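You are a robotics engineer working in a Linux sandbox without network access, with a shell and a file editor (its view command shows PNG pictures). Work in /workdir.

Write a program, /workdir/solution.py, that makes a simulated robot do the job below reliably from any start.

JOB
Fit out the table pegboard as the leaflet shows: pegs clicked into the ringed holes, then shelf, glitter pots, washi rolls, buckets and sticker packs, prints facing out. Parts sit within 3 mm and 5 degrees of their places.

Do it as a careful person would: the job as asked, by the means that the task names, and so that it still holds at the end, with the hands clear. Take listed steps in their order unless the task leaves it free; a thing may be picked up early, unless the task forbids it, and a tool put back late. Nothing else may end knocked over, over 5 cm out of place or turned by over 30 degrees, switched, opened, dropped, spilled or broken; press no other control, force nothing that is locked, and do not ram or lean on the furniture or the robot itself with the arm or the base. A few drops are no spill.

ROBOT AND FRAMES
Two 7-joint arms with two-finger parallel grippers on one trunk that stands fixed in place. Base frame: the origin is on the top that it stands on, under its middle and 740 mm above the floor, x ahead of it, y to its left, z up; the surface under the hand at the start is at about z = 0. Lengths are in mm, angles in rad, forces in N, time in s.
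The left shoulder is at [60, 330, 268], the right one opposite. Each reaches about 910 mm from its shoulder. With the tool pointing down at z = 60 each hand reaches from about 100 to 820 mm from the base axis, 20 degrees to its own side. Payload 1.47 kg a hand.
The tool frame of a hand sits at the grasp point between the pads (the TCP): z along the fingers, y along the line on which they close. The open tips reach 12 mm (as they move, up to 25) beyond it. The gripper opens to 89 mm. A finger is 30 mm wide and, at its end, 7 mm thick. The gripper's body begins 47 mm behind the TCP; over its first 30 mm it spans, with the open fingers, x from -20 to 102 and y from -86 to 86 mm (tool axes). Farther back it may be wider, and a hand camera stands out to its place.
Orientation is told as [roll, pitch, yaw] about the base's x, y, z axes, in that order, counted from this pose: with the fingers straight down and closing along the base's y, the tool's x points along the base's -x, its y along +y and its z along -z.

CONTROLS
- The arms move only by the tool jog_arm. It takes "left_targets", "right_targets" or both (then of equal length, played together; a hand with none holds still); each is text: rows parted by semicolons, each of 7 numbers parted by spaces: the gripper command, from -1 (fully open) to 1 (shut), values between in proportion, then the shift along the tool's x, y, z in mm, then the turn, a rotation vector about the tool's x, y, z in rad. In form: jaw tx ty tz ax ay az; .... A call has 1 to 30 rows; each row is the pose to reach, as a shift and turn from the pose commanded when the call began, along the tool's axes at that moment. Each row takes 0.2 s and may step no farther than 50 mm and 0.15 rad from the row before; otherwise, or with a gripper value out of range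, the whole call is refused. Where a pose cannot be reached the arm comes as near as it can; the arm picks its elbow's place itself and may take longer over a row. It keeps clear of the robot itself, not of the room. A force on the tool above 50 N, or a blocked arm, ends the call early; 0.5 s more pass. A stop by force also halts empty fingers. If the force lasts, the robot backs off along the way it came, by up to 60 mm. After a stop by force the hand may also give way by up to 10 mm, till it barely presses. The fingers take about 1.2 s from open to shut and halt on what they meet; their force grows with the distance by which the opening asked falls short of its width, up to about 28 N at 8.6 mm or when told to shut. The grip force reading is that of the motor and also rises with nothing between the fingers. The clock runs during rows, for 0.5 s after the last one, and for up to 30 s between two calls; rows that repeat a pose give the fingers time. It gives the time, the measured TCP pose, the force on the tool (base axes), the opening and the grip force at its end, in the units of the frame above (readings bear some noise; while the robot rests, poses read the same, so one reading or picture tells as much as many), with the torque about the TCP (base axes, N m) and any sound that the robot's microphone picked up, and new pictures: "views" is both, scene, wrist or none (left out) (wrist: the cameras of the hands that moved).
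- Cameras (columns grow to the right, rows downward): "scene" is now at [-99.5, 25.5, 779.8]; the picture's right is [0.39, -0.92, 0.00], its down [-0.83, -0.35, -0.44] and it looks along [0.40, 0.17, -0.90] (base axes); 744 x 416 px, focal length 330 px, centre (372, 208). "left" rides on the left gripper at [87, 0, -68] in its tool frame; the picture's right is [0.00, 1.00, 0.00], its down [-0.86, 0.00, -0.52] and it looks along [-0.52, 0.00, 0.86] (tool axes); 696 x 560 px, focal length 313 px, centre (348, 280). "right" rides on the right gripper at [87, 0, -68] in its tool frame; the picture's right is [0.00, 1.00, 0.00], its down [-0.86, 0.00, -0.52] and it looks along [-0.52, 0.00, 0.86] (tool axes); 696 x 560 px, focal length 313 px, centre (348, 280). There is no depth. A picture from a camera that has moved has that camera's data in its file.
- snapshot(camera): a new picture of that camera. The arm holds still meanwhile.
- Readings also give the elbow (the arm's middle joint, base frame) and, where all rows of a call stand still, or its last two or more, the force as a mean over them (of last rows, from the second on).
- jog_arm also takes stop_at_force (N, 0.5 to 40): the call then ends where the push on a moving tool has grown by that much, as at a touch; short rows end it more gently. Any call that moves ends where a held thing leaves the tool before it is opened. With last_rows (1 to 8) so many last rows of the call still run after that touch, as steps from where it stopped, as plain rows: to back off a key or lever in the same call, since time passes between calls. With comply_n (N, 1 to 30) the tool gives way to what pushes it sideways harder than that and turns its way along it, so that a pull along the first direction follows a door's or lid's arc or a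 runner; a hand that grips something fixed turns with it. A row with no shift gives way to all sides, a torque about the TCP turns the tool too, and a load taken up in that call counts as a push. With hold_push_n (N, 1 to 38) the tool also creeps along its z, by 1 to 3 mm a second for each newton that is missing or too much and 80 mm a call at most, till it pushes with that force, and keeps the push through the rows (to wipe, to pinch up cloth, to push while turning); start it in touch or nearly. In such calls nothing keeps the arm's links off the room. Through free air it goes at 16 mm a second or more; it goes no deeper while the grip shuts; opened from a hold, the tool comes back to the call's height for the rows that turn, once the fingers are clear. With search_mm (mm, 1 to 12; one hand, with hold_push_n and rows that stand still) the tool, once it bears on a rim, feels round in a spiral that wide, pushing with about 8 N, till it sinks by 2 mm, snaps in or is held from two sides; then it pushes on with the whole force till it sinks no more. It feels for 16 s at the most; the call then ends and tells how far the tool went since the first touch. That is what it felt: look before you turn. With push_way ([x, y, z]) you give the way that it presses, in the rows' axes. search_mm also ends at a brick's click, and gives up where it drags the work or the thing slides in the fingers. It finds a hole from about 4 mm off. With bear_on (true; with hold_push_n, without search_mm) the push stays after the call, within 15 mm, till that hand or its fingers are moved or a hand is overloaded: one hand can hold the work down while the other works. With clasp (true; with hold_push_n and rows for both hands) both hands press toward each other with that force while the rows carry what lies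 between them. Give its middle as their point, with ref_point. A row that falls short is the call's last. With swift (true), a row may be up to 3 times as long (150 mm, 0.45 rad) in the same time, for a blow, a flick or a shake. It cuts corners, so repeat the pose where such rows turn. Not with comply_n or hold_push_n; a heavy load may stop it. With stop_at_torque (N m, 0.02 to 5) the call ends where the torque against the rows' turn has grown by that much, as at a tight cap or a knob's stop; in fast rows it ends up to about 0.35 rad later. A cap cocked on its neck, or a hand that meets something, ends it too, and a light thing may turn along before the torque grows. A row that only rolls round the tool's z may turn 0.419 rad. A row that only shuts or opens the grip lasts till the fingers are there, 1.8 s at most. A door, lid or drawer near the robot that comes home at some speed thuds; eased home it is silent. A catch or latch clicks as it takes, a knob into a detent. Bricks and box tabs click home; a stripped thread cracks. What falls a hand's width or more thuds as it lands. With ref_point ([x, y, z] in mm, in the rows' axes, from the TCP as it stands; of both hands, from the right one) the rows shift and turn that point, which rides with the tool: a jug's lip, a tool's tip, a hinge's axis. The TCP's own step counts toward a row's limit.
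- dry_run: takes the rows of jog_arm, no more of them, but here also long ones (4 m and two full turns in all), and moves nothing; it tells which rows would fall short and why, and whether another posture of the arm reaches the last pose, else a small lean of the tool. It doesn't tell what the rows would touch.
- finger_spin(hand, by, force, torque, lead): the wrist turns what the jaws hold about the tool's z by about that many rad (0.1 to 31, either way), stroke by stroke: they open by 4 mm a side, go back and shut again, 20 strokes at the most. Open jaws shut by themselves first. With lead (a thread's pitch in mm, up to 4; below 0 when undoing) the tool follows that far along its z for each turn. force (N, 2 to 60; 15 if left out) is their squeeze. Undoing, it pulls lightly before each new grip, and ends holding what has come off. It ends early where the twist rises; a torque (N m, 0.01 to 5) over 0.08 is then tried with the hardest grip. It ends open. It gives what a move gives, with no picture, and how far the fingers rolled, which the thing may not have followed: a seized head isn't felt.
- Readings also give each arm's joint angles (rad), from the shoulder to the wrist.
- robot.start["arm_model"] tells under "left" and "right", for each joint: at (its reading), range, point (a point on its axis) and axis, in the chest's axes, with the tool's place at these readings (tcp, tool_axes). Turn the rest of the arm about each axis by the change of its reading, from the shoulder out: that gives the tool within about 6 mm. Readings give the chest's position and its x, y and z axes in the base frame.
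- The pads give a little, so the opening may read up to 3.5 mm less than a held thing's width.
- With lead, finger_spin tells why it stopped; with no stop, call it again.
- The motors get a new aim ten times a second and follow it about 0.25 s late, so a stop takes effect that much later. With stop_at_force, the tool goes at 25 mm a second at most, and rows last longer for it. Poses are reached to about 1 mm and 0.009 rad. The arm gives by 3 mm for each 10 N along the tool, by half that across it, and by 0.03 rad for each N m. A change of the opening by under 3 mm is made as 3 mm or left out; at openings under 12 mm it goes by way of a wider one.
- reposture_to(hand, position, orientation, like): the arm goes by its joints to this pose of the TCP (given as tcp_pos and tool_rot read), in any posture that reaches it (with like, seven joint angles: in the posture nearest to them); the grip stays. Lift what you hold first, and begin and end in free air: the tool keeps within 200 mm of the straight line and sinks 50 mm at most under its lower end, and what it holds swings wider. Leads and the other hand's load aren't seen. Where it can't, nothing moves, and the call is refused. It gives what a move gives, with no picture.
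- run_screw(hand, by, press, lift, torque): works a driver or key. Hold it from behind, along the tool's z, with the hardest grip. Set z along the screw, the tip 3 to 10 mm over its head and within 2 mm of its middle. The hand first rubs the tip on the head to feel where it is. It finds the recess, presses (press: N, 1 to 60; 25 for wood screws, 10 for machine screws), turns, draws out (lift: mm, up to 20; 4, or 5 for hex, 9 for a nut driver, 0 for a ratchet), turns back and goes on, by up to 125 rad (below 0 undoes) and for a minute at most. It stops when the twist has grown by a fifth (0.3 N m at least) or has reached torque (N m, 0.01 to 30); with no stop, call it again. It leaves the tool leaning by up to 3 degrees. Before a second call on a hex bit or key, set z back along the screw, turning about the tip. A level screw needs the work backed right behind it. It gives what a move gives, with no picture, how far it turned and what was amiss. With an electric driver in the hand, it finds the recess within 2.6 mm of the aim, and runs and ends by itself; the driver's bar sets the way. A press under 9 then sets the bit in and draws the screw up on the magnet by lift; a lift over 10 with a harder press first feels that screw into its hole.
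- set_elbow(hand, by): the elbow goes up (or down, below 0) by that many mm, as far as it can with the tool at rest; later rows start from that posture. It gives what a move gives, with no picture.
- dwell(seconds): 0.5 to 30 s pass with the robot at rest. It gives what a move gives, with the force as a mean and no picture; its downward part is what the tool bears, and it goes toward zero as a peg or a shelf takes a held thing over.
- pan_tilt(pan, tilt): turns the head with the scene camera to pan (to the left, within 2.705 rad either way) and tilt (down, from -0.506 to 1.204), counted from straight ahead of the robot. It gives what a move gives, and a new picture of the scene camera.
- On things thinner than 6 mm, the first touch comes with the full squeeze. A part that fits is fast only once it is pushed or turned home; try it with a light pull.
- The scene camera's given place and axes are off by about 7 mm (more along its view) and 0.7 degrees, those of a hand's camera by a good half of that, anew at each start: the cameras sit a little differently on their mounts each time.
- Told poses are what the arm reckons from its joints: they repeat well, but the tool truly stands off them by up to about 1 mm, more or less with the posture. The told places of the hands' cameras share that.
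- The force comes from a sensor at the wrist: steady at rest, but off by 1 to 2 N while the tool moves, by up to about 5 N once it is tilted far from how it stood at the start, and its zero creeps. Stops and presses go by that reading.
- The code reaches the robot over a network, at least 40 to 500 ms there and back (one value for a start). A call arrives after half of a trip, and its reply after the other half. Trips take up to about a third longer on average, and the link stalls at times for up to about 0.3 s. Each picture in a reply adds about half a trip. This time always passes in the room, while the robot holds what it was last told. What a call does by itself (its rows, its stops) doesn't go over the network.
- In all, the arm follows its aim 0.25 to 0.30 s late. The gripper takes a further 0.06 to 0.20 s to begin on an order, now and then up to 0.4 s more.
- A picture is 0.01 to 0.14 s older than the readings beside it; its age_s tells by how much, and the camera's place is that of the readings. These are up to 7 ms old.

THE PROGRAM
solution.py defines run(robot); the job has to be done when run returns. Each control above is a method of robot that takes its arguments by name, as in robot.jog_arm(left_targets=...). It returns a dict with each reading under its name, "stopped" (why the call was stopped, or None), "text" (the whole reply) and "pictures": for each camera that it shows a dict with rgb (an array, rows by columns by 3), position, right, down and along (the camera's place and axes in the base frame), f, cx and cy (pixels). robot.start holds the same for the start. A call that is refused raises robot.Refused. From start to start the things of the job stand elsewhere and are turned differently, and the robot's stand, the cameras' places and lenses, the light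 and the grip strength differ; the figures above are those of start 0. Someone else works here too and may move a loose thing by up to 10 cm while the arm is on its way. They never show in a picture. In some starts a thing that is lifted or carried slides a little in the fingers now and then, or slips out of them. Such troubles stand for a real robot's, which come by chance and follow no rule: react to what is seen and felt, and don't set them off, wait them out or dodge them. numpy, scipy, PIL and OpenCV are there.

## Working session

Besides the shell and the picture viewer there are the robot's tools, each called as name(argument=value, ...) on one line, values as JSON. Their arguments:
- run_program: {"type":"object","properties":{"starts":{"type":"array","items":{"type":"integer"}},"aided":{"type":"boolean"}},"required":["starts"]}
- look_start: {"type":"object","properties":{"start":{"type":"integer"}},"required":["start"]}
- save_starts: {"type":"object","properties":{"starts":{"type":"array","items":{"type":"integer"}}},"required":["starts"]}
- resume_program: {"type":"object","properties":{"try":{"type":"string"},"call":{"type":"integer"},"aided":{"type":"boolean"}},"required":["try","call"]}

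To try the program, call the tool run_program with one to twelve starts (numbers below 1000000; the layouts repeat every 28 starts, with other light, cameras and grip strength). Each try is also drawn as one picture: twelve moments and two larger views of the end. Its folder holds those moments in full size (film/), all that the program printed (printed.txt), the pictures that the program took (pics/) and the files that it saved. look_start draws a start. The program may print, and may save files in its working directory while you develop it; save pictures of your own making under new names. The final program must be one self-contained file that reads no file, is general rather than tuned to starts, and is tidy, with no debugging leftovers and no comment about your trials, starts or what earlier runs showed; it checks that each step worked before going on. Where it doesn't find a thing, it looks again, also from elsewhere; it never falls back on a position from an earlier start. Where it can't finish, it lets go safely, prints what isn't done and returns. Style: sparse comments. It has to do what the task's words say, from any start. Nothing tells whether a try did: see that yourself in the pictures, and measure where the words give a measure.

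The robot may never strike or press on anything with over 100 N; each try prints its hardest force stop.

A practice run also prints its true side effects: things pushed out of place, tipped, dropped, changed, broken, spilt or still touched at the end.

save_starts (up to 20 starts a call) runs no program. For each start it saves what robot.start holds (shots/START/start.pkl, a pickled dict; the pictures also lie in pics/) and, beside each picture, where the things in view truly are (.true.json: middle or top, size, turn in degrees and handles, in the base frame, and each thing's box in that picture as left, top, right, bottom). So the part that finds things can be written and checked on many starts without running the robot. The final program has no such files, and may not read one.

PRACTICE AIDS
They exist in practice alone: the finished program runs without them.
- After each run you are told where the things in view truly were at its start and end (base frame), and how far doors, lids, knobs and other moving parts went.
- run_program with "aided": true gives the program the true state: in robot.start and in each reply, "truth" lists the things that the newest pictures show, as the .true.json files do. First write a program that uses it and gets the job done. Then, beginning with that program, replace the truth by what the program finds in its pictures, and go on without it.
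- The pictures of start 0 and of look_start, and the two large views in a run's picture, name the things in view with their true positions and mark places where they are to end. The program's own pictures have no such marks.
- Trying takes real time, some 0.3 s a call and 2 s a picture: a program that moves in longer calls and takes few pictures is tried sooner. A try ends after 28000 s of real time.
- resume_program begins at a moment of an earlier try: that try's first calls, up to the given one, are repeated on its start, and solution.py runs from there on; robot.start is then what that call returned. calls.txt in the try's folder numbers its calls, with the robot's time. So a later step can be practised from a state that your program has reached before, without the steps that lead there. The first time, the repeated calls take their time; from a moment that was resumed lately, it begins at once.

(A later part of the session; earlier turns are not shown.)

```bash
cd /workdir && cat parts/90_job.py
```

```text
# ---------------------------------------------------------------- the job

Hold = namedtuple("Hold", "hand part grasp")
STEADY = np.array([1.5, 0.8, 1.5, 0.01, 0.02, 0.01])
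SLIDING = np.array([4, 0.5, 4, 0.012, 0.12, 0.012])
HANGING = np.array([4, 1.5, 1.5, 0.05, 0.05, 0.07])
TOUCH, SQUEEZE, CLICK, PRESS = 6.0, 12.0, 18.0, 26.0
PECKS = np.vstack([0 * Z, 1.6 * ring_of(6), 3.0 * ring_of(12)])
THREADS = [0 * Y, 2.5 * Y, -2.5 * Y, 2.5 * Z, -2.5 * Z]


class Job:
    def __init__(self, robot):
        self.rig = Rig(robot)
        self.eyes = Eyes(self.rig)
        self.stock = Stock(self.rig, self.eyes)
        self.planner = Planner(self.rig, self.stock)
        self.hold = None

    # ---- holding

    def keep(self, hand, part, grasp):
        self.hold = Hold(hand, part, grasp)
        self.rig.load[hand] = placed(inv(grasp.pose), part.kind.load)
        part.socket, part.hung = None, False
        self.stock.note(part, None)

    def held_pose(self):
        return self.rig.tool(self.hold.hand) @ inv(self.hold.grasp.pose)

    def grips(self, hand, grasp):
        return max(grasp.width - 4.5, 0.8) < self.rig.opening(hand) < grasp.width + 3.5

    def assure(self):
        if not self.grips(self.hold.hand, self.hold.grasp):
            raise Trouble("it slipped out of the fingers")

    def let_go(self):
        self.assure()
        hand, part, grasp = self.hold
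        self.stock.note(part, self.held_pose())
        self.rig.jog(hand, opening=grasp.gape, rest=3)
        self.hold, self.rig.load[hand] = None, NO_LOAD

    def lose(self, part, position):
        part.last_seen, part.socket, part.doubted = position, None, []
        part.fallen, part.hung, part.done = True, False, False
        self.stock.note(part, None)

    def recover(self):
        """After a trouble: a part that has left the fingers is on its place, if it was near, or else on the table."""
        self.rig.call("dwell", seconds=1.0)
        if self.hold and not self.grips(self.hold.hand, self.hold.grasp):
            (hand, part, _), pose = self.hold, self.held_pose()
            self.hold, self.rig.load[hand] = None, NO_LOAD
            self.lose(part, pose[:3, 3])
            if gap(pose, self.stock.goal(part))[0] < 45:
                part.hung = True
                self.stock.note(part, self.stock.goal(part))

    # ---- going up to things

    def fail(self, hand, T, why):
        self.planner.failed.append((hand, T))
        raise Trouble(why)

    def approach(self, move, opening=None, alone=True):
        if alone:
            self.rig.make_way(move.hand)
        if opening is not None:
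            self.rig.jog(move.hand, opening=opening)
        try:
            self.rig.travel(move.hand, move.first, move.path[0])
        except Trouble as trouble:
            self.fail(move.hand, move.path[0], str(trouble))

    def clear_for(self, hand, part, grasp, path):
        """Makes sure that the hand can go along a path, if need be by parking the other."""
        rig, balls = self.rig, hand_balls(grasp.gape)
        if rig.hand_room(line(path), balls, [part.name]).min() < -0.5:
            raise Trouble("the way to it is not clear")
        if not rig.can_follow(hand, path, balls):
            rig.park(OTHER[hand])
        if not rig.can_follow(hand, path, balls):
            self.fail(hand, path[0], "the arm can't follow")

    def feel(self, hand, path, force=TOUCH):
        """Goes along a path and tells whether something stopped it; the last bit is a move of its own, which makes it exact."""
        *way, before, end = [self.rig.tool(hand), *path]
        nearly = blend(end, before, min(4 / (gap(before, end)[0] + 0.1), 0.5))
        legs = [*way, before, nearly][1:], [end]
        return any(self.rig.jog(hand, leg, step=12, rest=1, stop_at_force=force) for leg in legs) or gap(self.rig.tool(hand), end)[0] > 3

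    def seize(self, hand, grasp, before, at):
        rig = self.rig
        if not self.feel(hand, [blend(at, before, 0.66), at]):
            rig.jog(hand, opening=grasp.width - SQUEEZE, rest=3)
            if self.grips(hand, grasp):
                return
        rig.jog(hand, opening=grasp.gape, rest=2)
        rig.jog(hand, [before], step=15)
        self.fail(hand, at, "the fingers missed it")

    # ---- looking at the work

    def watch(self, hand, part, pose, twice=True):
        """Views of a part at the fingers by this hand and the other; and what takes true poses to those this arm tells."""
        solids = self.rig.room(("floors", "surroundings", part.name))
        points = apply(pose, part.kind.edges[::len(part.kind.edges) // 12, :3])
        views = [self.eyes.view(hand), twice and self.eyes.look_across(hand, points, solids)]
        views = list(filter(None, views))
        errors = [self.eyes.anchor(view, self.stock.hiders(part) + part.kind.at(pose)) for view in views]
        return views, errors[0]

    def measure(self, views, error):
        """Finds how the part lies in the fingers."""
        self.assure()
        hand, part, grasp = self.hold
        tool, swing = inv(error) @ self.rig.tool(hand), 1 if part.misses or part.kind in (PEG, SHELF, PACK) else 0.25
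        spreads = STEADY, SLIDING * (1, 1, 1, 1, swing, 1), SLIDING * (3, 1, 3, 1, 2 * swing, 1)
        pose = retrace(part.kind, part.colour, tool @ inv(grasp.pose), views, spreads, tool, self.stock.hiders())
        self.keep(hand, part, grasp._replace(pose=inv(pose) @ tool))

    def slid(self, view, error):
        hand, part, grasp = self.hold
        tool = inv(error) @ self.rig.tool(hand)
        pose = fit(part.kind, tool @ inv(grasp.pose), [view], SLIDING / 8, tool, (1.5, 1, 0.8))
        likely, other = relocate(part.kind, part.colour, pose, [view], SLIDING, tool)
        distance, angle = gap(part.kind.aligned(other, pose), pose)
        return distance > 2.5 or angle > 3 * DEG or likely > likeness(part.kind, part.colour, pose[None], [view])[0] + 0.08

    def examine(self):
        """Looks at the held part, a peg only where in doubt; returns what takes true poses to those that the arm tells."""
        hand, part, _ = self.hold
        if part.kind is PEG and not part.misses:
            (view,), error = self.watch(hand, part, self.held_pose(), False)
            if not self.slid(view, error):
                return error
        views, error = self.watch(hand, part, self.held_pose())
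        self.measure(views, error)
        if part.kind is POT:
            shelf, hiders = self.stock.shelf, self.stock.hiders(self.stock.shelf) + POT.at(self.held_pose())
            seen = fit(SHELF, shelf.pose, views, (1, 1, 0.3, 0.004, 0.004, 0.004), shelf.pose, (2, 1.2, 0.8), hiders)
            self.stock.note(shelf, seen)
        return error

    def check(self, part, views):
        """Finds a part on the board and judges whether it is in its place; False where it is not to be seen."""
        stock, goal = self.stock, self.stock.goal(part)
        likely, pose = relocate(part.kind, part.colour, part.pose, views, HANGING, self.eyes.board, stock.hiders(part))
        part.done = False
        if likely < part.kind.sure - 0.15:
            return False
        stock.note(part, part.kind.aligned(pose, goal))
        miss, angle = (part.pose - goal)[:3, 3] @ self.eyes.board[:3, :3], gap(part.pose, goal)[1]
        limits, turned = ((4, 4, 3), 6) if part.kind is POT else ((1.6, 3, 3), 3.2) if part.mends < 2 else ((2.6, 3, 3), 4.6)
        part.done, part.trouble = (abs(miss) < limits).all() and angle < turned * DEG, "it is off its place"
        return True

    # ---- the steps

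    def pick(self, part, plan):
        rig, stock, hand, grasp = self.rig, self.stock, plan.hand, plan.grasp
        self.approach(plan.move, grasp.gape)
        views = list(filter(None, [self.eyes.view(hand), part.socket is None and self.eyes.look_beside(hand)]))
        if not stock.confirm(part, views):
            stock.doubt(part)
            stock.seek(part)
            raise Trouble("it was not where it had been")
        stock.review(views)
        before, at, lifted = path = self.planner.pick_paths(part, grasp)[plan.move.index]
        self.clear_for(hand, part, grasp, path)
        stock.doubt(part)
        self.seize(hand, grasp, before, at)
        self.keep(hand, part, grasp)
        if rig.jog(hand, [blend(at, lifted, 0.3)], step=4) or rig.jog(hand, [lifted], step=15):
            raise Trouble(rig.now["stopped"])

    def place(self, move):
        hand, part, _ = self.hold
        self.approach(move)
        path = self.examine() @ self.planner.place_paths(part, self.hold.grasp)[move.index]
        distance, angle = gap(path[0], self.rig.tool(hand))
        if distance < 12 and angle < 8 * DEG:
            self.put_on(path)

    def put_on(self, path):
        rig, (hand, part, grasp) = self.rig, self.hold
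        self.clear_for(hand, part, grasp, path)
        clicks = rig.clicks
        {PEG: self.seat, POT: self.peck}.get(part.kind, self.thread)(hand, *path[:-1])
        self.let_go()
        self.stock.note(part, self.stock.goal(part))
        part.hung = True
        rig.jog(hand, [back(rig.tool(hand), WITHDRAW)], step=12)
        if part.kind is PEG:
            part.done, part.trouble = rig.clicks > clicks, "it has not clicked in"
        else:
            self.check(part, self.watch(hand, part, part.pose)[0])

    def back_out(self, hand, path, why):
        self.assure()
        self.hold.part.misses += 1
        self.rig.jog(hand, path, step=8)
        raise Trouble(why)

    def seat(self, hand, before, goal):
        rig, inward, clicks = self.rig, self.eyes.board[:3, 0], self.rig.clicks
        self.feel(hand, [before, shift(-inward * 21) @ goal])
        self.assure()
        rig.jog(hand, rest=3, hold_push_n=CLICK, search_mm=4, push_way=(inward @ goal[:3, :3]).tolist())
        if rig.clicks == clicks:
            part = self.hold.part
            part.misses += 1
            error = self.examine()
            short = (inv(error) @ self.held_pose() - self.stock.goal(part))[:3, 3] @ self.eyes.board[:3, :3]
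            if short[0] < -11 or norm(short[1:]) > 4:
                self.back_out(hand, [shift(-inward * 30) @ rig.tool(hand)], "the hole was not found")

    def peck(self, hand, *path):
        """Tries spots round the goal till the pot sinks into its recess."""
        rig, (*entry, goal), heights = self.rig, path, []

        def lower(offset):
            aim, raised = shift(offset) @ goal, shift(10 * Z) @ rig.tool(hand)
            rig.jog(hand, [raised, shift((raised - aim)[2, 3] * Z) @ aim], step=4, rest=1)
            rig.jog(hand, [shift(-4 * Z) @ aim], step=2, rest=1, stop_at_force=2.5)
            self.assure()
            return (rig.tool(hand) - goal)[2, 3]

        for offset in PECKS if not self.feel(hand, entry) else ():
            heights.append(lower(offset))
            if heights[0] < 2.5 or heights[-1] < max(heights) - 7:
                return
            if heights[-1] > min(heights) + 7 and lower(PECKS[np.argmin(heights)]) < max(heights) - 7:
                return
        self.back_out(hand, [shift(20 * Z) @ rig.tool(hand)], "the recess was not found")

    def thread(self, hand, *path):
        """Takes the part in over its peg and lowers it."""
        *entry, goal = path
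        for offset in THREADS:
            way = [shift(self.eyes.board[:3, :3] @ offset) @ T for T in entry]
            if not self.feel(hand, way):
                self.feel(hand, [goal], 4)
                return
            self.assure()
            self.rig.jog(hand, way[:1], step=8)
        self.back_out(hand, entry[:1], "it does not go over the peg")

    def press(self, part, plan):
        """Pushes a peg home with the shut fingers."""
        rig, hand, inward, clicks = self.rig, plan.hand, self.eyes.board[:3, 0], self.rig.clicks
        self.approach(plan.move, 0)
        before, home = self.watch(hand, part, part.pose, False)[1] @ plan.move.path
        part.mends += 1
        touched = self.feel(hand, [before, shift(inward * 4) @ home])
        if touched:
            rig.jog(hand, rest=15, hold_push_n=PRESS + 3 * min(part.mends, 3), push_way=(inward @ home[:3, :3]).tolist())
            part.done = rig.clicks > clicks or part.mends > 1 and (rig.tool(hand) - home)[:3, 3] @ inward > -2
        rig.jog(hand, [before], step=12)
        if not touched:
            self.lose(part, part.pose[:3, 3])

    def mend(self, part, plan):
        """Looks closely at a part on the board, and sets it right where it is off."""
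        hand, grasp = plan.hand, plan.grasp
        self.approach(plan.move, grasp.gape)
        views, error = self.watch(hand, part, part.pose)
        if not self.check(part, views):
            return self.lose(part, part.pose[:3, 3])
        if not part.done:
            part.mends += 1
            before, at, raised, *_ = path = error @ self.planner.mend_paths(part, grasp)[plan.move.index]
            self.clear_for(hand, part, grasp, path)
            self.seize(hand, grasp, before, at)
            self.keep(hand, part, grasp)
            self.feel(hand, [raised])
            self.put_on(self.examine() @ self.planner.place_paths(part, self.hold.grasp)[plan.move.index][-3:])

    def hand_over(self, meeting):
        rig, (giver, part, _) = self.rig, self.hold
        taker = OTHER[giver]
        self.approach(meeting.give)
        self.approach(meeting.take, meeting.grasp.gape, alone=False)
        self.measure([self.eyes.view(hand) for hand in HANDS], np.eye(4))
        at = self.held_pose() @ meeting.grasp.pose
        self.seize(taker, meeting.grasp, back(at, APPROACH), at)
        rig.jog(giver, opening=self.hold.grasp.gape, rest=3)
        rig.load[giver] = NO_LOAD
        self.keep(taker, part, meeting.grasp)
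        rig.jog(giver, [back(rig.tool(giver), WITHDRAW)], step=15)

    def set_down(self, move):
        hand, _, grasp = self.hold
        self.approach(move)
        at = self.examine() @ move.path[1] @ inv(grasp.pose) @ self.hold.grasp.pose
        self.feel(hand, [shift(30 * Z) @ at, shift(-4 * Z) @ at], 4)
        self.let_go()
        self.rig.jog(hand, [back(self.rig.tool(hand), APPROACH)], step=15)

    def carry_on(self):
        planner, (hand, part, grasp) = self.planner, self.hold
        move = planner.placing(hand, part, grasp)
        if move:
            return self.place(move)
        placers = planner.placers(part)
        meeting = part.may_pass() and planner.meeting(hand, part, grasp, placers)
        if meeting:
            return self.hand_over(meeting)
        move = planner.staging(hand, part, grasp, placers) or planner.staging(hand, part, grasp)
        if not move:
            raise Trouble("no way to take it on")
        return self.set_down(move)

    def advance(self, part):
        """Takes the part one step nearer to its place."""
        if self.hold:
            return self.carry_on()
        if part.pose is None:
            return self.stock.seek(part)
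        plan = self.planner.mending(part) if part.hung else self.planner.fetching(part)
        if not plan and not part.hung:
            self.stock.seek(part)
        if not plan:
            raise Trouble("the hands can't get at it")
        return (self.pick if not part.hung else self.press if part.kind is PEG else self.mend)(part, plan)

    def put_away(self):
        """Frees the hand: the part goes on a free spot, or else straight down."""
        for careful in (True, True, False):
            if self.hold is None:
                return
            try:
                move = careful and self.planner.staging(*self.hold)
                if move:
                    self.set_down(move)
                elif not careful:
                    hand, height = self.hold.hand, self.held_pose()[2, 3]
                    self.feel(hand, [shift(-height * Z) @ self.rig.tool(hand)])
                    self.let_go()
                    self.rig.jog(hand, [shift(height * Z) @ self.rig.tool(hand)])
            except Trouble:
                self.recover()

    def work_on(self, part):
        enough = min(part.troubles + 5, 12)
        for _ in range(16):
            if part.done or part.troubles >= enough:
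                break
            try:
                self.advance(part)
            except Trouble as trouble:
                part.troubles, part.trouble = part.troubles + 1, str(trouble)
                self.recover()
        self.put_away()

    def fit_out(self):
        for kind in (PEG, SHELF, POT, ROLL, BUCKET, PACK):
            for part in self.stock.of(kind) * 2:
                if all(need.hung for need in part.needs):
                    self.work_on(part)

    def inspect(self):
        """Looks over both halves of the board; what seems amiss is no longer taken as done."""
        stock, eyes = self.stock, self.eyes
        for column in (1, 5):
            target = apply(eyes.board, hole(column, 1.4) - 30 * X)
            views = list(filter(None, (eyes.look_from(target, (24, 12, 38), 330, (a, a - 15, a + 15)) for a in (150, 210))))
            for view in views:
                eyes.anchor(view, stock.hiders())
            for part in stock.parts:
                if views and part.done and part.kind is not PEG and abs(part.pose[1, 3] - target[1]) < 2 * PITCH:
                    part.mends = max(part.mends, 2)
                    self.check(part, views)


def run(robot):
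    job = Job(robot)
    try:
        job.stock.survey()
        job.fit_out()
        job.inspect()
        job.fit_out()
        for hand in HANDS:
            job.rig.make_way(hand)
    except Trouble as trouble:
        print(f"Stopped: {trouble}.")
    for part in job.stock.parts:
        if not part.done:
            print(f"Not done: {part.name} ({part.trouble}).")
```

```bash
cd /workdir && cat parts/20_arm.py parts/30_rig.py
```

```text
# ---------------------------------------------------------------- arm model

SHOULDER = {h: np.array([60.0, 330.0 * SIDE[h], 268.0]) for h in HANDS}
JOINT_SIGN = {"left": np.array([-1.0, 1, -1, 1, -1, 1, -1]), "right": np.ones(7)}
JOINT_LOW = np.array([-3.054, -2.024, -3.054, -0.052, -3.054, -1.0, -3.054])
JOINT_HIGH = np.array([3.054, 2.059, 3.054, 2.96, 3.054, 3.106, 3.054])
UPPER_ARM, FOREARM, WRIST = np.array([[52.5, 0, 293.0], [-77.5, 0, 342.5], [-76.0, 0, 246.8]])
FLANGE = np.diag([-1.0, -1.0, 1.0])
FULL_OPEN = 89.0
FINGERTIP = 25.0

UPPER_BALLS = np.array([[0, 0, 90, 62], [0, 0, 170, 60], [20, 0, 235, 66], [52.5, 0, 293, 82]], float)
KEEP_OUT = np.array([[52.5 * f, 0, 293 * f, 124] for f in np.linspace(0, 1, 6)])
FORE_BALLS = np.array([[-55, 0, 65, 64], [-77.5, 0, 135, 54], [-77.5, 0, 190, 54], [-77.5, 0, 245, 62],
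                       [-77.5, 0, 295, 68], [-77.5, 0, 342.5, 70]], float)
WRIST_BALLS = np.array([[-38, 0, 0, 52], [-76, 0, 0, 52], [-76, 0, 45, 52], [-76, 0, 80, 48]], float)


def about(axis, angle):
    angle = np.asarray(angle, float)
    i, j = (axis + 1) % 3, (axis + 2) % 3
    R = np.zeros(angle.shape + (3, 3))
    R[..., axis, axis] = 1
    R[..., i, i] = R[..., j, j] = np.cos(angle)
    R[..., j, i] = np.sin(angle)
    R[..., i, j] = -np.sin(angle)
    return R


def links(hand, q):
    """Frames of the upper arm, forearm, wrist and tool."""
    q = np.asarray(q, float) * JOINT_SIGN[hand]
    F = np.zeros((4,) + q.shape[:-1] + (4, 4))
    F[..., 3, 3] = 1
    R, P = F[..., :3, :3], F[..., :3, 3]
    R[0] = about(2, q[..., 0]) @ about(1, q[..., 1]) @ about(2, q[..., 2])
    R[1] = R[0] @ about(1, q[..., 3])
    R[2] = R[1] @ about(2, q[..., 4]) @ about(1, q[..., 5])
    R[3] = R[2] @ about(2, q[..., 6]) @ FLANGE
    P[0] = SHOULDER[hand]
    for i, link in enumerate((UPPER_ARM, FOREARM, WRIST)):
        P[i + 1] = P[i] + R[i] @ link
    return F


def jacobian(hand, Q):
    F = links(hand, Q)
    R, P = F[..., :3, :3], F[..., :3, 3]
    second = about(2, Q[:, 0] * JOINT_SIGN[hand][0])[:, :, 1]
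    axes = np.stack([second * 0 + Z, second, R[0, :, :, 2], R[0, :, :, 1], R[1, :, :, 2], R[2, :, :, 1], R[2, :, :, 2]], 1)
    axes = axes * JOINT_SIGN[hand][:, None]
    lever = P[3][:, None] - np.swapaxes(P[[0, 0, 0, 1, 2, 2, 3]], 0, 1)
    return np.swapaxes(np.concatenate([np.cross(axes, lever) / 1000, axes], 2), 1, 2), F[3]


def nimbleness(hand, Q):
    """Zero for a posture in which there is a way that the tool can't move."""
    J = jacobian(hand, Q)[0]
    return np.sqrt(np.maximum(np.linalg.eigvalsh(J @ np.swapaxes(J, 1, 2))[:, 0], 0))


def unlike(hand, a, b):
    """About the angle by which two postures differ; joints that stand in line may make up for each other."""
    return norm((links(hand, a) - links(hand, b))[:3, ..., :3, :3], axis=(-1, -2)).max(0) / np.sqrt(2)


def joint_room(Q):
    return np.minimum(Q - JOINT_LOW, JOINT_HIGH - Q).min(-1)


def postures(hand, T, count=60):
    """Joint angles that reach T, sampled over the last joint."""
    q7 = np.linspace(JOINT_LOW[6], JOINT_HIGH[6], count)
    R6 = T[:3, :3] @ FLANGE @ about(2, -q7)
    reach = T[:3, 3] - R6 @ WRIST - SHOULDER[hand]
    a, b = norm(UPPER_ARM), norm(FOREARM)
    bend = ((reach ** 2).sum(1) - a * a - b * b) / (2 * a * b)
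    q4 = np.arccos(np.clip(bend, -1, 1)) + np.arcsin(UPPER_ARM[0] / a) - np.arcsin(FOREARM[0] / b)
    in4 = about(1, -q4) @ UPPER_ARM + FOREARM
    in6 = np.einsum("nji,nj->ni", R6, reach)
    sine = -in6[:, 1] / in4[:, 0]
    ok = (abs(bend) < 0.96) & (abs(sine) < 1)
    q7, R6, q4, in4, in6, sine = (v[ok] for v in (q7, R6, q4, in4, in6, sine))
    found = []
    for q5 in (np.arcsin(sine), wrap(np.pi - np.arcsin(sine))):
        q6 = wrap(np.arctan2(in4[:, 0] * np.cos(q5), in4[:, 2]) - np.arctan2(in6[:, 0], in6[:, 2]))
        R = R6 @ about(1, -q6) @ about(2, -q5) @ about(1, -q4)
        for s in (1, -1):
            found.append(np.stack([np.arctan2(s * R[:, 1, 2], s * R[:, 0, 2]), s * np.arccos(np.clip(R[:, 2, 2], -1, 1)),
                                   np.arctan2(s * R[:, 2, 1], -s * R[:, 2, 0]), q4, q5, q6, q7], 1))
    Q = np.vstack(found) * JOINT_SIGN[hand]
    return Q[joint_room(Q) > 0.1]


def follow(hand, Q, path):
    """Postures along a tool path when the joints move least, from each of Q, and how far each gets."""
    Q, track, good = np.array(Q, float), [], []
    least = np.minimum(joint_room(Q) - 0.01, 0.06)
    for goal in path:
        ok = True
        for _ in range(2):
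            J, T = jacobian(hand, Q)
            error = np.hstack([(goal[:3, 3] - T[:, :3, 3]) / 1000, rotvec_of(goal[:3, :3] @ np.swapaxes(T[:, :3, :3], 1, 2))])
            Jt = np.swapaxes(J, 1, 2)
            step = (Jt @ np.linalg.solve(J @ Jt + 1e-6 * np.eye(6), error[..., None]))[..., 0]
            Q = Q + np.clip(step, -0.5, 0.5)
            ok = ok & (abs(step).max(1) < 0.4)
        good.append(ok & (joint_room(Q) > least) & (norm(error[:, :3], axis=1) < 0.004) & (Q[:, 3] > 0.6))
        track.append(Q)
    return np.stack(track, 1), np.logical_and.accumulate(np.stack(good, 1), 1)


def hand_balls(opening):
    """The gripper as balls (x, y, z, radius) in the tool frame."""
    tip = np.interp(opening, [40, 58, 75, 89], [FINGERTIP, 22, 17.5, 12])
    half = opening / 2
    knuckle = np.array([np.interp(opening, [0, 22, 58, 89], v) for v in ([43, 53, 67, 78], [-45, -50, -57, -67])])
    pivot = np.array([half + 9, tip - 45])
    balls = []
    for s in (1, -1):
        balls += [(x, s * (half + 3.5), tip - d, 3.5) for x in (-12, -6, 0, 6, 12) for d in (3, 9)]
        balls += [(x, s * (half + 6.5), tip - d, 6.5) for x in (-9, 0, 9) for d in (17, 26, 35)]
        for f in (0, 0.35, 0.7, 1):
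            y, z = pivot + (knuckle - pivot) * f
            balls += [(x, s * y, z, 9) for x in (-6, 6)]
        balls += [(x, s * y, -56, 10) for x in (-12, 7, 25) for y in (14, 42)]
        balls += [(6, s * 24, -78, 31), (2, s * 17, -110, 38), (0, s * 13, -140, 39)]
        balls += [(-50, s * 7, z, 14) for z in (-89, -108)]
    balls += [(92, 0, -78, 21), (70, 0, -92, 9), (55, 0, -102, 9)]
    return np.array(balls, float)


def placed(T, balls):
    centres = apply(T, balls[:, :3])
    return np.concatenate([centres, np.broadcast_to(balls[:, 3:], centres.shape[:-1] + (1,))], -1)


def arm_balls(F):
    return [placed(T, balls) for T, balls in zip(F, (UPPER_BALLS, FORE_BALLS, WRIST_BALLS))]


def ball_gap(a, b):
    return (norm(a[..., :, None, :3] - b[..., None, :, :3], axis=-1) - a[..., :, None, 3] - b[..., None, :, 3]).min((-1, -2))


def box(T, size):
    return T, np.array(size, float) / 2, False


def drum(T, diameter, height):
    return T, np.array([diameter, diameter, height], float) / 2, True


def clearance(balls, solids):
    """Least distance from a set of balls (or each of several sets) to boxes and drums."""
    least = np.full(balls.shape[:-2], 200.0)
    low, high = (balls[..., :3] - balls[..., 3:]).reshape(-1, 3).min(0), (balls[..., :3] + balls[..., 3:]).reshape(-1, 3).max(0)
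    for T, half, is_round in solids:
        extent = abs(T[:3, :3]) @ half + 60
        if (T[:3, 3] - extent > high).any() or (T[:3, 3] + extent < low).any():
            continue
        local = (balls[..., :3] - T[:3, 3]) @ T[:3, :3]
        a, b, c = local[..., 0], local[..., 1], abs(local[..., 2]) - half[2]
        if is_round:
            a = b = np.sqrt(a * a + b * b) - half[0]
            outside = np.maximum(a, 0) ** 2 + np.maximum(c, 0) ** 2
        else:
            a, b = abs(a) - half[0], abs(b) - half[1]
            outside = np.maximum(a, 0) ** 2 + np.maximum(b, 0) ** 2 + np.maximum(c, 0) ** 2
        distance = np.sqrt(outside) + np.minimum(np.maximum(np.maximum(a, b), c), 0)
        least = np.minimum(least, (distance - balls[..., 3]).min(-1))
    return least


# ---------------------------------------------------------------- moving

LEVEL_TOOL = np.diag([-1.0, 1.0, -1.0])
COLUMN = {h: drum(shift(SHOULDER[h] * (1, 1, 0) + 165 * Z), 128, 330) for h in HANDS}
TRUNK = [drum(shift(150 * Z), 96, 300), box(shift((-85, 0, 530)), (230, 90, 660))]
TABLE = box(shift(-100 * Z), (4000, 4000, 200))
CLUTTER = box(shift(-50 * Z), (4000, 4000, 200))
PARK = {h: np.array([1.3 * SIDE[h], -0.15, 0, 1.55, 0, 1.7, 0]) * JOINT_SIGN[h] for h in HANDS}
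JOINT_COST = np.array([1.0, 1.2, 0.9, 0.8, 0.6, 0.7, 0.35])
JOINT_SPREAD = np.array([1.0, 0.8, 1.0, 0.8, 1.2, 1.0, 1.2])
JOINT_RANGE = np.maximum(JOINT_LOW + 0.12, [-9, -9, -9, 0.75, -9, -9, -9]), JOINT_HIGH - 0.12
ROOM, STRIDE, TWIST = 20.0, 36.0, 0.12
NO_LOAD = np.zeros((0, 4))
HAND_BULK = np.array([[0, 0, -10, 25], [0, 0, -90, 55], [92, 0, -78, 30], [0, 0, -170, 60], [0, 0, -247, 70]], float)
Move = namedtuple("Move", "cost hand index path first last")


class Rig:
    """The robot together with a model of the room; plans and makes moves that keep clear."""

    def __init__(self, robot):
        self.robot = robot
        self.now = robot.start
        self.solids = {"floors": [TABLE]}
        self.asked = dict.fromkeys(HANDS, FULL_OPEN)
        self.load = dict.fromkeys(HANDS, NO_LOAD)
        self.over_table = None
        self.random = np.random.default_rng(0)
        self.clicks = 0

    def call(self, control, **arguments):
        try:
            reply = getattr(self.robot, control)(**arguments)
        except self.robot.Refused as refusal:
            raise Refusal(f"{control} was refused: {refusal}") from None
        self.now = {**self.now, **reply}
        self.clicks += "heard: snap" in reply.get("text", "")
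        return reply

    def tool(self, hand):
        T = shift(self.now[hand + "_tcp_pos"])
        T[:3, :3] = Rotation.from_euler("xyz", self.now[hand + "_tool_rot"]).as_matrix() @ LEVEL_TOOL
        return T

    def joints(self, hand):
        return np.array(self.now[hand + "_joint angles"])

    def opening(self, hand):
        return self.now[hand + "_opening"]

    def force(self, hand):
        return np.array(self.now[hand + "_contact_force"])

    def room(self, ignore=()):
        return [solid for name, group in self.solids.items() if name not in ignore for solid in group]

    def tool_balls(self, hand):
        return np.vstack([hand_balls(self.opening(hand)), self.load[hand]])

    def body(self, hand, q=None, balls=None):
        F = links(hand, self.joints(hand) if q is None else q)
        return np.vstack(arm_balls(F) + [placed(F[3], self.tool_balls(hand) if balls is None else balls)])

    def barred(self, hand, q=None, balls=None):
        """The room that an arm denies the other: the controller keeps a wide berth of the upper arm."""
        q = self.joints(hand) if q is None else q
        return np.vstack([self.body(hand, q, balls), placed(links(hand, q)[0], KEEP_OUT)])

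    def hand_room(self, poses, balls, ignore=()):
        """Clearance of the hand at each pose; it may come close to what things stand on."""
        balls = placed(np.asarray(poses), balls)
        room = clearance(balls, self.room((*ignore, "floors")) + TRUNK + list(COLUMN.values()))
        return np.where(clearance(balls, self.solids["floors"]) > 0.4, room, -1)

    def arm_room(self, hand, Q, balls, other=None):
        """Clearance of the links from the room, and of the whole arm from the rest of the robot and from singular postures."""
        F = links(hand, Q)
        upper, fore, wrist = arm_balls(F)
        tool = placed(F[3], balls)
        lower = np.concatenate([fore[..., 2:, :], wrist], -2)
        whole = np.concatenate([upper[..., 1:, :], fore, wrist], -2)
        least = np.minimum(clearance(whole, self.room() + TRUNK + [COLUMN[OTHER[hand]]]), clearance(fore, [CLUTTER]))
        least = np.minimum(least, np.minimum(clearance(lower, [COLUMN[hand]]) + 12, (nimbleness(hand, Q) - 0.03) * 600))
        least = np.minimum(least, ball_gap(np.concatenate([wrist, tool[..., ::2, :]], -2), upper) + 5)
        least = np.minimum(least, ball_gap(tool[..., ::2, :], fore[..., :4, :]) + 10)
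        other = self.barred(OTHER[hand]) if other is None else other
        mine = np.concatenate([whole, tool], -2)
        flat = mine.reshape(-1, 4)
        near = ((other[:, :3] > flat[:, :3].min(0) - 240) & (other[:, :3] < flat[:, :3].max(0) + 240)).all(1)
        if near.any():
            least = np.minimum(least, ball_gap(mine, other[near]) - 5)
        return least

    @staticmethod
    def strain(hand, Q, near):
        """How awkward each posture is, and how far from the posture near."""
        nimble, elbow = nimbleness(hand, Q), links(hand, Q)[1][:, 2, 3]
        return (0.35 * abs(Q - near) @ JOINT_COST + 6 * np.maximum(0.45 - joint_room(Q), 0) + 30 * np.maximum(0.08 - nimble, 0)
                + np.maximum(480 - elbow, 0) / 120 + 0.6 * np.maximum(abs(Q[:, [0, 2, 4]]) - 1.7, 0).sum(1))

    def posture(self, hand, path, balls, near, other=None):
        """(cost, first posture, last posture) of the best way for the arm to take the tool along a path."""
        path = line(path, 30, 0.12)
        Q = postures(hand, path[-1])
        if not len(Q):
            return None
        cost = self.strain(hand, Q, near)
        order = np.argsort(cost)[:40]
        room = self.arm_room(hand, Q[order], balls, other)
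        order, room = order[room > 5], room[room > 5]
        if not len(order):
            return None
        cost = cost[order] + np.maximum(30 - room, 0) / 20
        best = np.argsort(cost)[:8]
        tracks, ok = follow(hand, Q[order[best]], path[::-1])
        for track, c in zip(tracks[ok[:, -1]], cost[best][ok[:, -1]]):
            if self.arm_room(hand, track, balls, other).min() > 5:
                return c + 6 * max(0.3 - joint_room(track).min(), 0), track[-1], track[0]
        return None

    def rate(self, hand, paths, balls, margin, ignore=(), near=None, costs=0.0, other=None):
        """For each tool path what its tightness costs, and a guess of its whole cost; infinite where it won't do."""
        near = self.joints(hand) if near is None else near
        reach = norm(paths[..., :3, 3] - 247 * paths[..., :3, 2] - SHOULDER[hand], axis=-1)
        index = np.flatnonzero(((reach < 730) & (reach > 140)).all(1))
        tight, guess = np.full((2, len(paths)), np.inf)
        if len(index):
            room = self.hand_room(paths[index], balls, ignore).min(1)
            if other is not None:
                room[ball_gap(placed(paths[index, 0], HAND_BULK), other) < 0] = -1
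            tight[index] = np.where(room > margin, np.maximum(margin + 11 - room, 0) / 6 + np.maximum(3 - room, 0), np.inf)
        tight += costs
        for n in np.argsort(tight + np.maximum(reach.max(1) - 520, 0) / 100)[:min(70, np.isfinite(tight).sum())]:
            Q = postures(hand, paths[n, len(paths[n]) // 2], 30)
            if len(Q):
                guess[n] = tight[n] + self.strain(hand, Q, near).min()
        return tight, guess

    def choose(self, hand, paths, balls, margin, ignore=(), near=None, costs=0.0, other=None, tries=5):
        """The best of several tool paths: clear of the room and easy on the arm."""
        paths, near = np.asarray(paths), self.joints(hand) if near is None else near
        other = self.barred(OTHER[hand]) if other is None else other
        tight, guess = self.rate(hand, paths, balls, margin, ignore, near, costs, other)
        best, failures = None, 0
        for n in np.argsort(guess)[:np.isfinite(guess).sum()]:
            if failures > tries or best and guess[n] > best.cost - 0.15:
                break
            found = self.hand_room(line(paths[n]), balls, ignore).min() > margin and self.posture(hand, paths[n], balls, near, other)
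            if not found:
                failures += 1
            elif best is None or tight[n] + found[0] < best.cost:
                best = Move(tight[n] + found[0], hand, n, paths[n], *found[1:])
        return best

    def can_follow(self, hand, path, balls=None):
        track, ok = follow(hand, self.joints(hand)[None], line([self.tool(hand)] + list(path), 20))
        return bool(ok[0, -1]) and self.arm_room(hand, track[0], self.tool_balls(hand) if balls is None else balls).min() > 0

    def route(self, hand, goal):
        """A way to the posture goal; a load is carried low and over the table, if it can be."""
        for leeway in (0, 90, 1000) if len(self.load[hand]) else (1000,):
            way = self.connect(hand, goal, leeway)
            if way is not None:
                return way
        raise Trouble("no clear way for the arm")

    def connect(self, hand, goal, leeway):
        """A short clear way through joint space, in small steps: two trees grow from its ends till they meet."""
        start, balls, other = self.joints(hand), self.tool_balls(hand), self.barred(OTHER[hand])
        solids = self.room() + TRUNK + list(COLUMN.values())
        ends = links(hand, np.array([start, goal]))[3]
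        corners = np.vstack([ends[:, :3, 3] - 25, ends[:, :3, 3] + (25, 25, 70), self.over_table])

        def room(Q):
            T = links(hand, Q)[3]
            least = np.minimum(clearance(placed(T, balls), solids), self.arm_room(hand, Q, balls, other) + 10)
            inside = (T[:, :3, 3] > corners.min(0) - leeway) & (T[:, :3, 3] < corners.max(0) + leeway)
            return np.where(inside.all(1), least, -50)

        at_ends = np.minimum(room(np.array([start, goal])), ROOM) - 2

        def reach(a, b):
            """The last clear posture on the line from a to b."""
            Q = np.linspace(a, b, int(abs(a - b) @ JOINT_COST / 0.05) + 2)
            need = np.minimum(ROOM, np.minimum(at_ends[0] + 25 * abs(Q - start) @ JOINT_COST, at_ends[1] + 25 * abs(Q - goal) @ JOINT_COST))
            for first in range(1, len(Q), 16):
                clear = room(Q[first:first + 16]) >= need[first:first + 16]
                if not clear.all():
                    return Q[max(first + np.argmin(clear) - 3, 0)]
            return b

        def grow(tree, target):
            branch = tree[np.argmin(norm((np.array([branch[-1] for branch in tree]) - target) * JOINT_COST, axis=1))]
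            tree.append(branch + [reach(branch[-1], target)])
            return tree[-1][-1]

        trees = [[[start]], [[goal]]]
        for tree, T in zip(trees, ends):
            for way in (Z, -T[:3, 2], Z - X, -X):
                track, ok = follow(hand, tree[0], [shift(unit(way) * d) @ T for d in range(25, 175, 25)])
                for q in track[ok][1::2]:
                    grow(tree, q)
        for n in range(400 if leeway > 100 else 200):
            target = start + (goal - start) * self.random.random() + self.random.normal(0, min(0.2 + n / 60, 1.1), 7) * JOINT_SPREAD
            node = grow(trees[n % 2], np.clip(target, *JOINT_RANGE)) if n else start
            if grow(trees[1 - n % 2], node) is node:
                break
        else:
            return None
        way = (trees[0][-1] if n else [start]) + trees[1][-1][::-1]
        for _ in range(40 * (len(way) > 2)):
            marks = np.r_[0, np.cumsum(norm(np.diff(way, axis=0) * JOINT_COST, axis=1))]
            cut = np.sort(np.clip(self.random.uniform(-0.2, 1.2, 2), 0, 1)) * marks[-1]
            a, b = np.array([np.interp(cut, marks, joint) for joint in np.transpose(way)]).T
            if norm((a - b) * JOINT_COST) < cut[1] - cut[0] - 0.05 and reach(a, b) is b:
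                way = [q for q, m in zip(way, marks) if m < cut[0]] + [a, b] + [q for q, m in zip(way, marks) if m > cut[1]]
        return np.vstack([self.steps(hand, a, b) for a, b in zip(way, way[1:]) if abs(a - b).max() > 1e-6] or [goal[None]])

    @staticmethod
    def steps(hand, a, b):
        T = links(hand, np.linspace(a, b, 13))[3]
        distance, angle = np.max([gap(A, B) for A, B in zip(T, T[1:])], 0) * 12
        return np.linspace(a, b, int(max(distance / STRIDE, angle / TWIST, abs(a - b).max() / 0.16)) + 2)[1:]

    def swing_elbow(self, hand, q):
        T = links(hand, q)[3]
        with warnings.catch_warnings():
            warnings.simplefilter("ignore")
            orientation = Rotation.from_matrix(T[:3, :3] @ LEVEL_TOOL).as_euler("xyz")
        self.call("reposture_to", hand=hand, position=T[:3, 3].tolist(), orientation=orientation.tolist(), like=q.tolist())

    def travel(self, hand, goal, end=None):
        """To the posture goal. The tool goes by rows; where the elbow strays from the plan it is set right."""
        balls, way, troubles = self.tool_balls(hand), self.route(hand, goal), 0
        while len(way):
            path = links(hand, way)[3]
            track, ok = (v[0] for v in follow(hand, self.joints(hand)[None], path))
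            stray = unlike(hand, track, way)
            ok &= (stray < 0.55) & (self.arm_room(hand, track, balls) > np.minimum(self.arm_room(hand, way, balls) - 4, 8))
            count = len(way) if ok.all() else int(np.argmin(ok))
            arrives = count == len(way) and stray[-1] < 0.25
            if count and not arrives:
                space = clearance(placed(path[:count], balls), self.room())
                count = int(np.argmax(np.minimum(space, 90) + 200 * stray[:count])) + 1
            if count == len(way) and end is not None:
                path[-1] = end
            if count:
                self.jog(hand, path[:count], step=STRIDE + 5, rest=2 * arrives)
                self.expect(hand, path[count - 1])
            if arrives:
                break
            try:
                self.swing_elbow(hand, way[max(count - 1, 0)])
                self.expect(hand, path[max(count - 1, 0)])
                astray = unlike(hand, self.joints(hand), way[max(count - 1, 0)]) > 0.3
            except Refusal:
                astray = True
            troubles += astray
            if troubles > 3:
                raise Trouble(f"the {hand} arm does not take the posture")
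            way = self.route(hand, goal) if astray else way[max(count, 1):]

    def expect(self, hand, T):
        if not self.now["stopped"] and gap(self.tool(hand), T)[0] > 4:
            self.jog(hand, [T], step=15, rest=1)
        distance, angle = gap(self.tool(hand), T)
        if self.now["stopped"] or distance > 6 or angle > 0.06:
            raise Trouble(f"the {hand} arm did not get through ({self.now['stopped']})")

    def parked(self, hand):
        return unlike(hand, self.joints(hand), PARK[hand]) < 0.35

    def park(self, hand):
        if not self.parked(hand):
            self.travel(hand, np.r_[PARK[hand][:6], np.clip(self.joints(hand)[6], -2.2, 2.2)])

    def make_way(self, hand):
        """Parks the other arm, and this one first if it blocks that."""
        try:
            self.park(OTHER[hand])
        except Trouble:
            self.park(hand)
            self.park(OTHER[hand])

    def jog(self, hand, path=(), opening=None, step=25.0, rest=0, **options):
        """Take the tool along straight lines through the poses of path, then rest for some rows."""
        if opening is not None:
            self.asked[hand] = float(np.clip(opening, 0, FULL_OPEN))
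        jaw = 1 - 2 * self.asked[hand] / FULL_OPEN
        base = self.tool(hand)
        poses = list(line([base] + list(path), step, TWIST + 0.02)[1:])
        if poses and step > 20:
            poses.insert(-1, blend(([base] + poses)[-2], poses[-1], 0.75))
        poses += (poses[-1:] or [base]) * max(rest, 0 if poses else 1)
        while poses:
            part, poses = [inv(base) @ T for T in poses[:30]], poses[30:]
            rows = ";".join(" ".join(f"{v:.4f}" for v in (jaw, *T[:3, 3], *rotvec_of(T))) for T in part)
            self.call("jog_arm", **{hand + "_targets": rows}, **options)
            if self.now["stopped"]:
                break
            base = base @ part[-1]
        return self.now["stopped"]

    def come_to_rest(self):
        for _ in range(4):
            before = [self.tool(hand) for hand in HANDS]
            self.call("dwell", seconds=0.5)
            if all(d < 0.25 and a < 0.0025 for d, a in map(gap, before, map(self.tool, HANDS))):
                break
```

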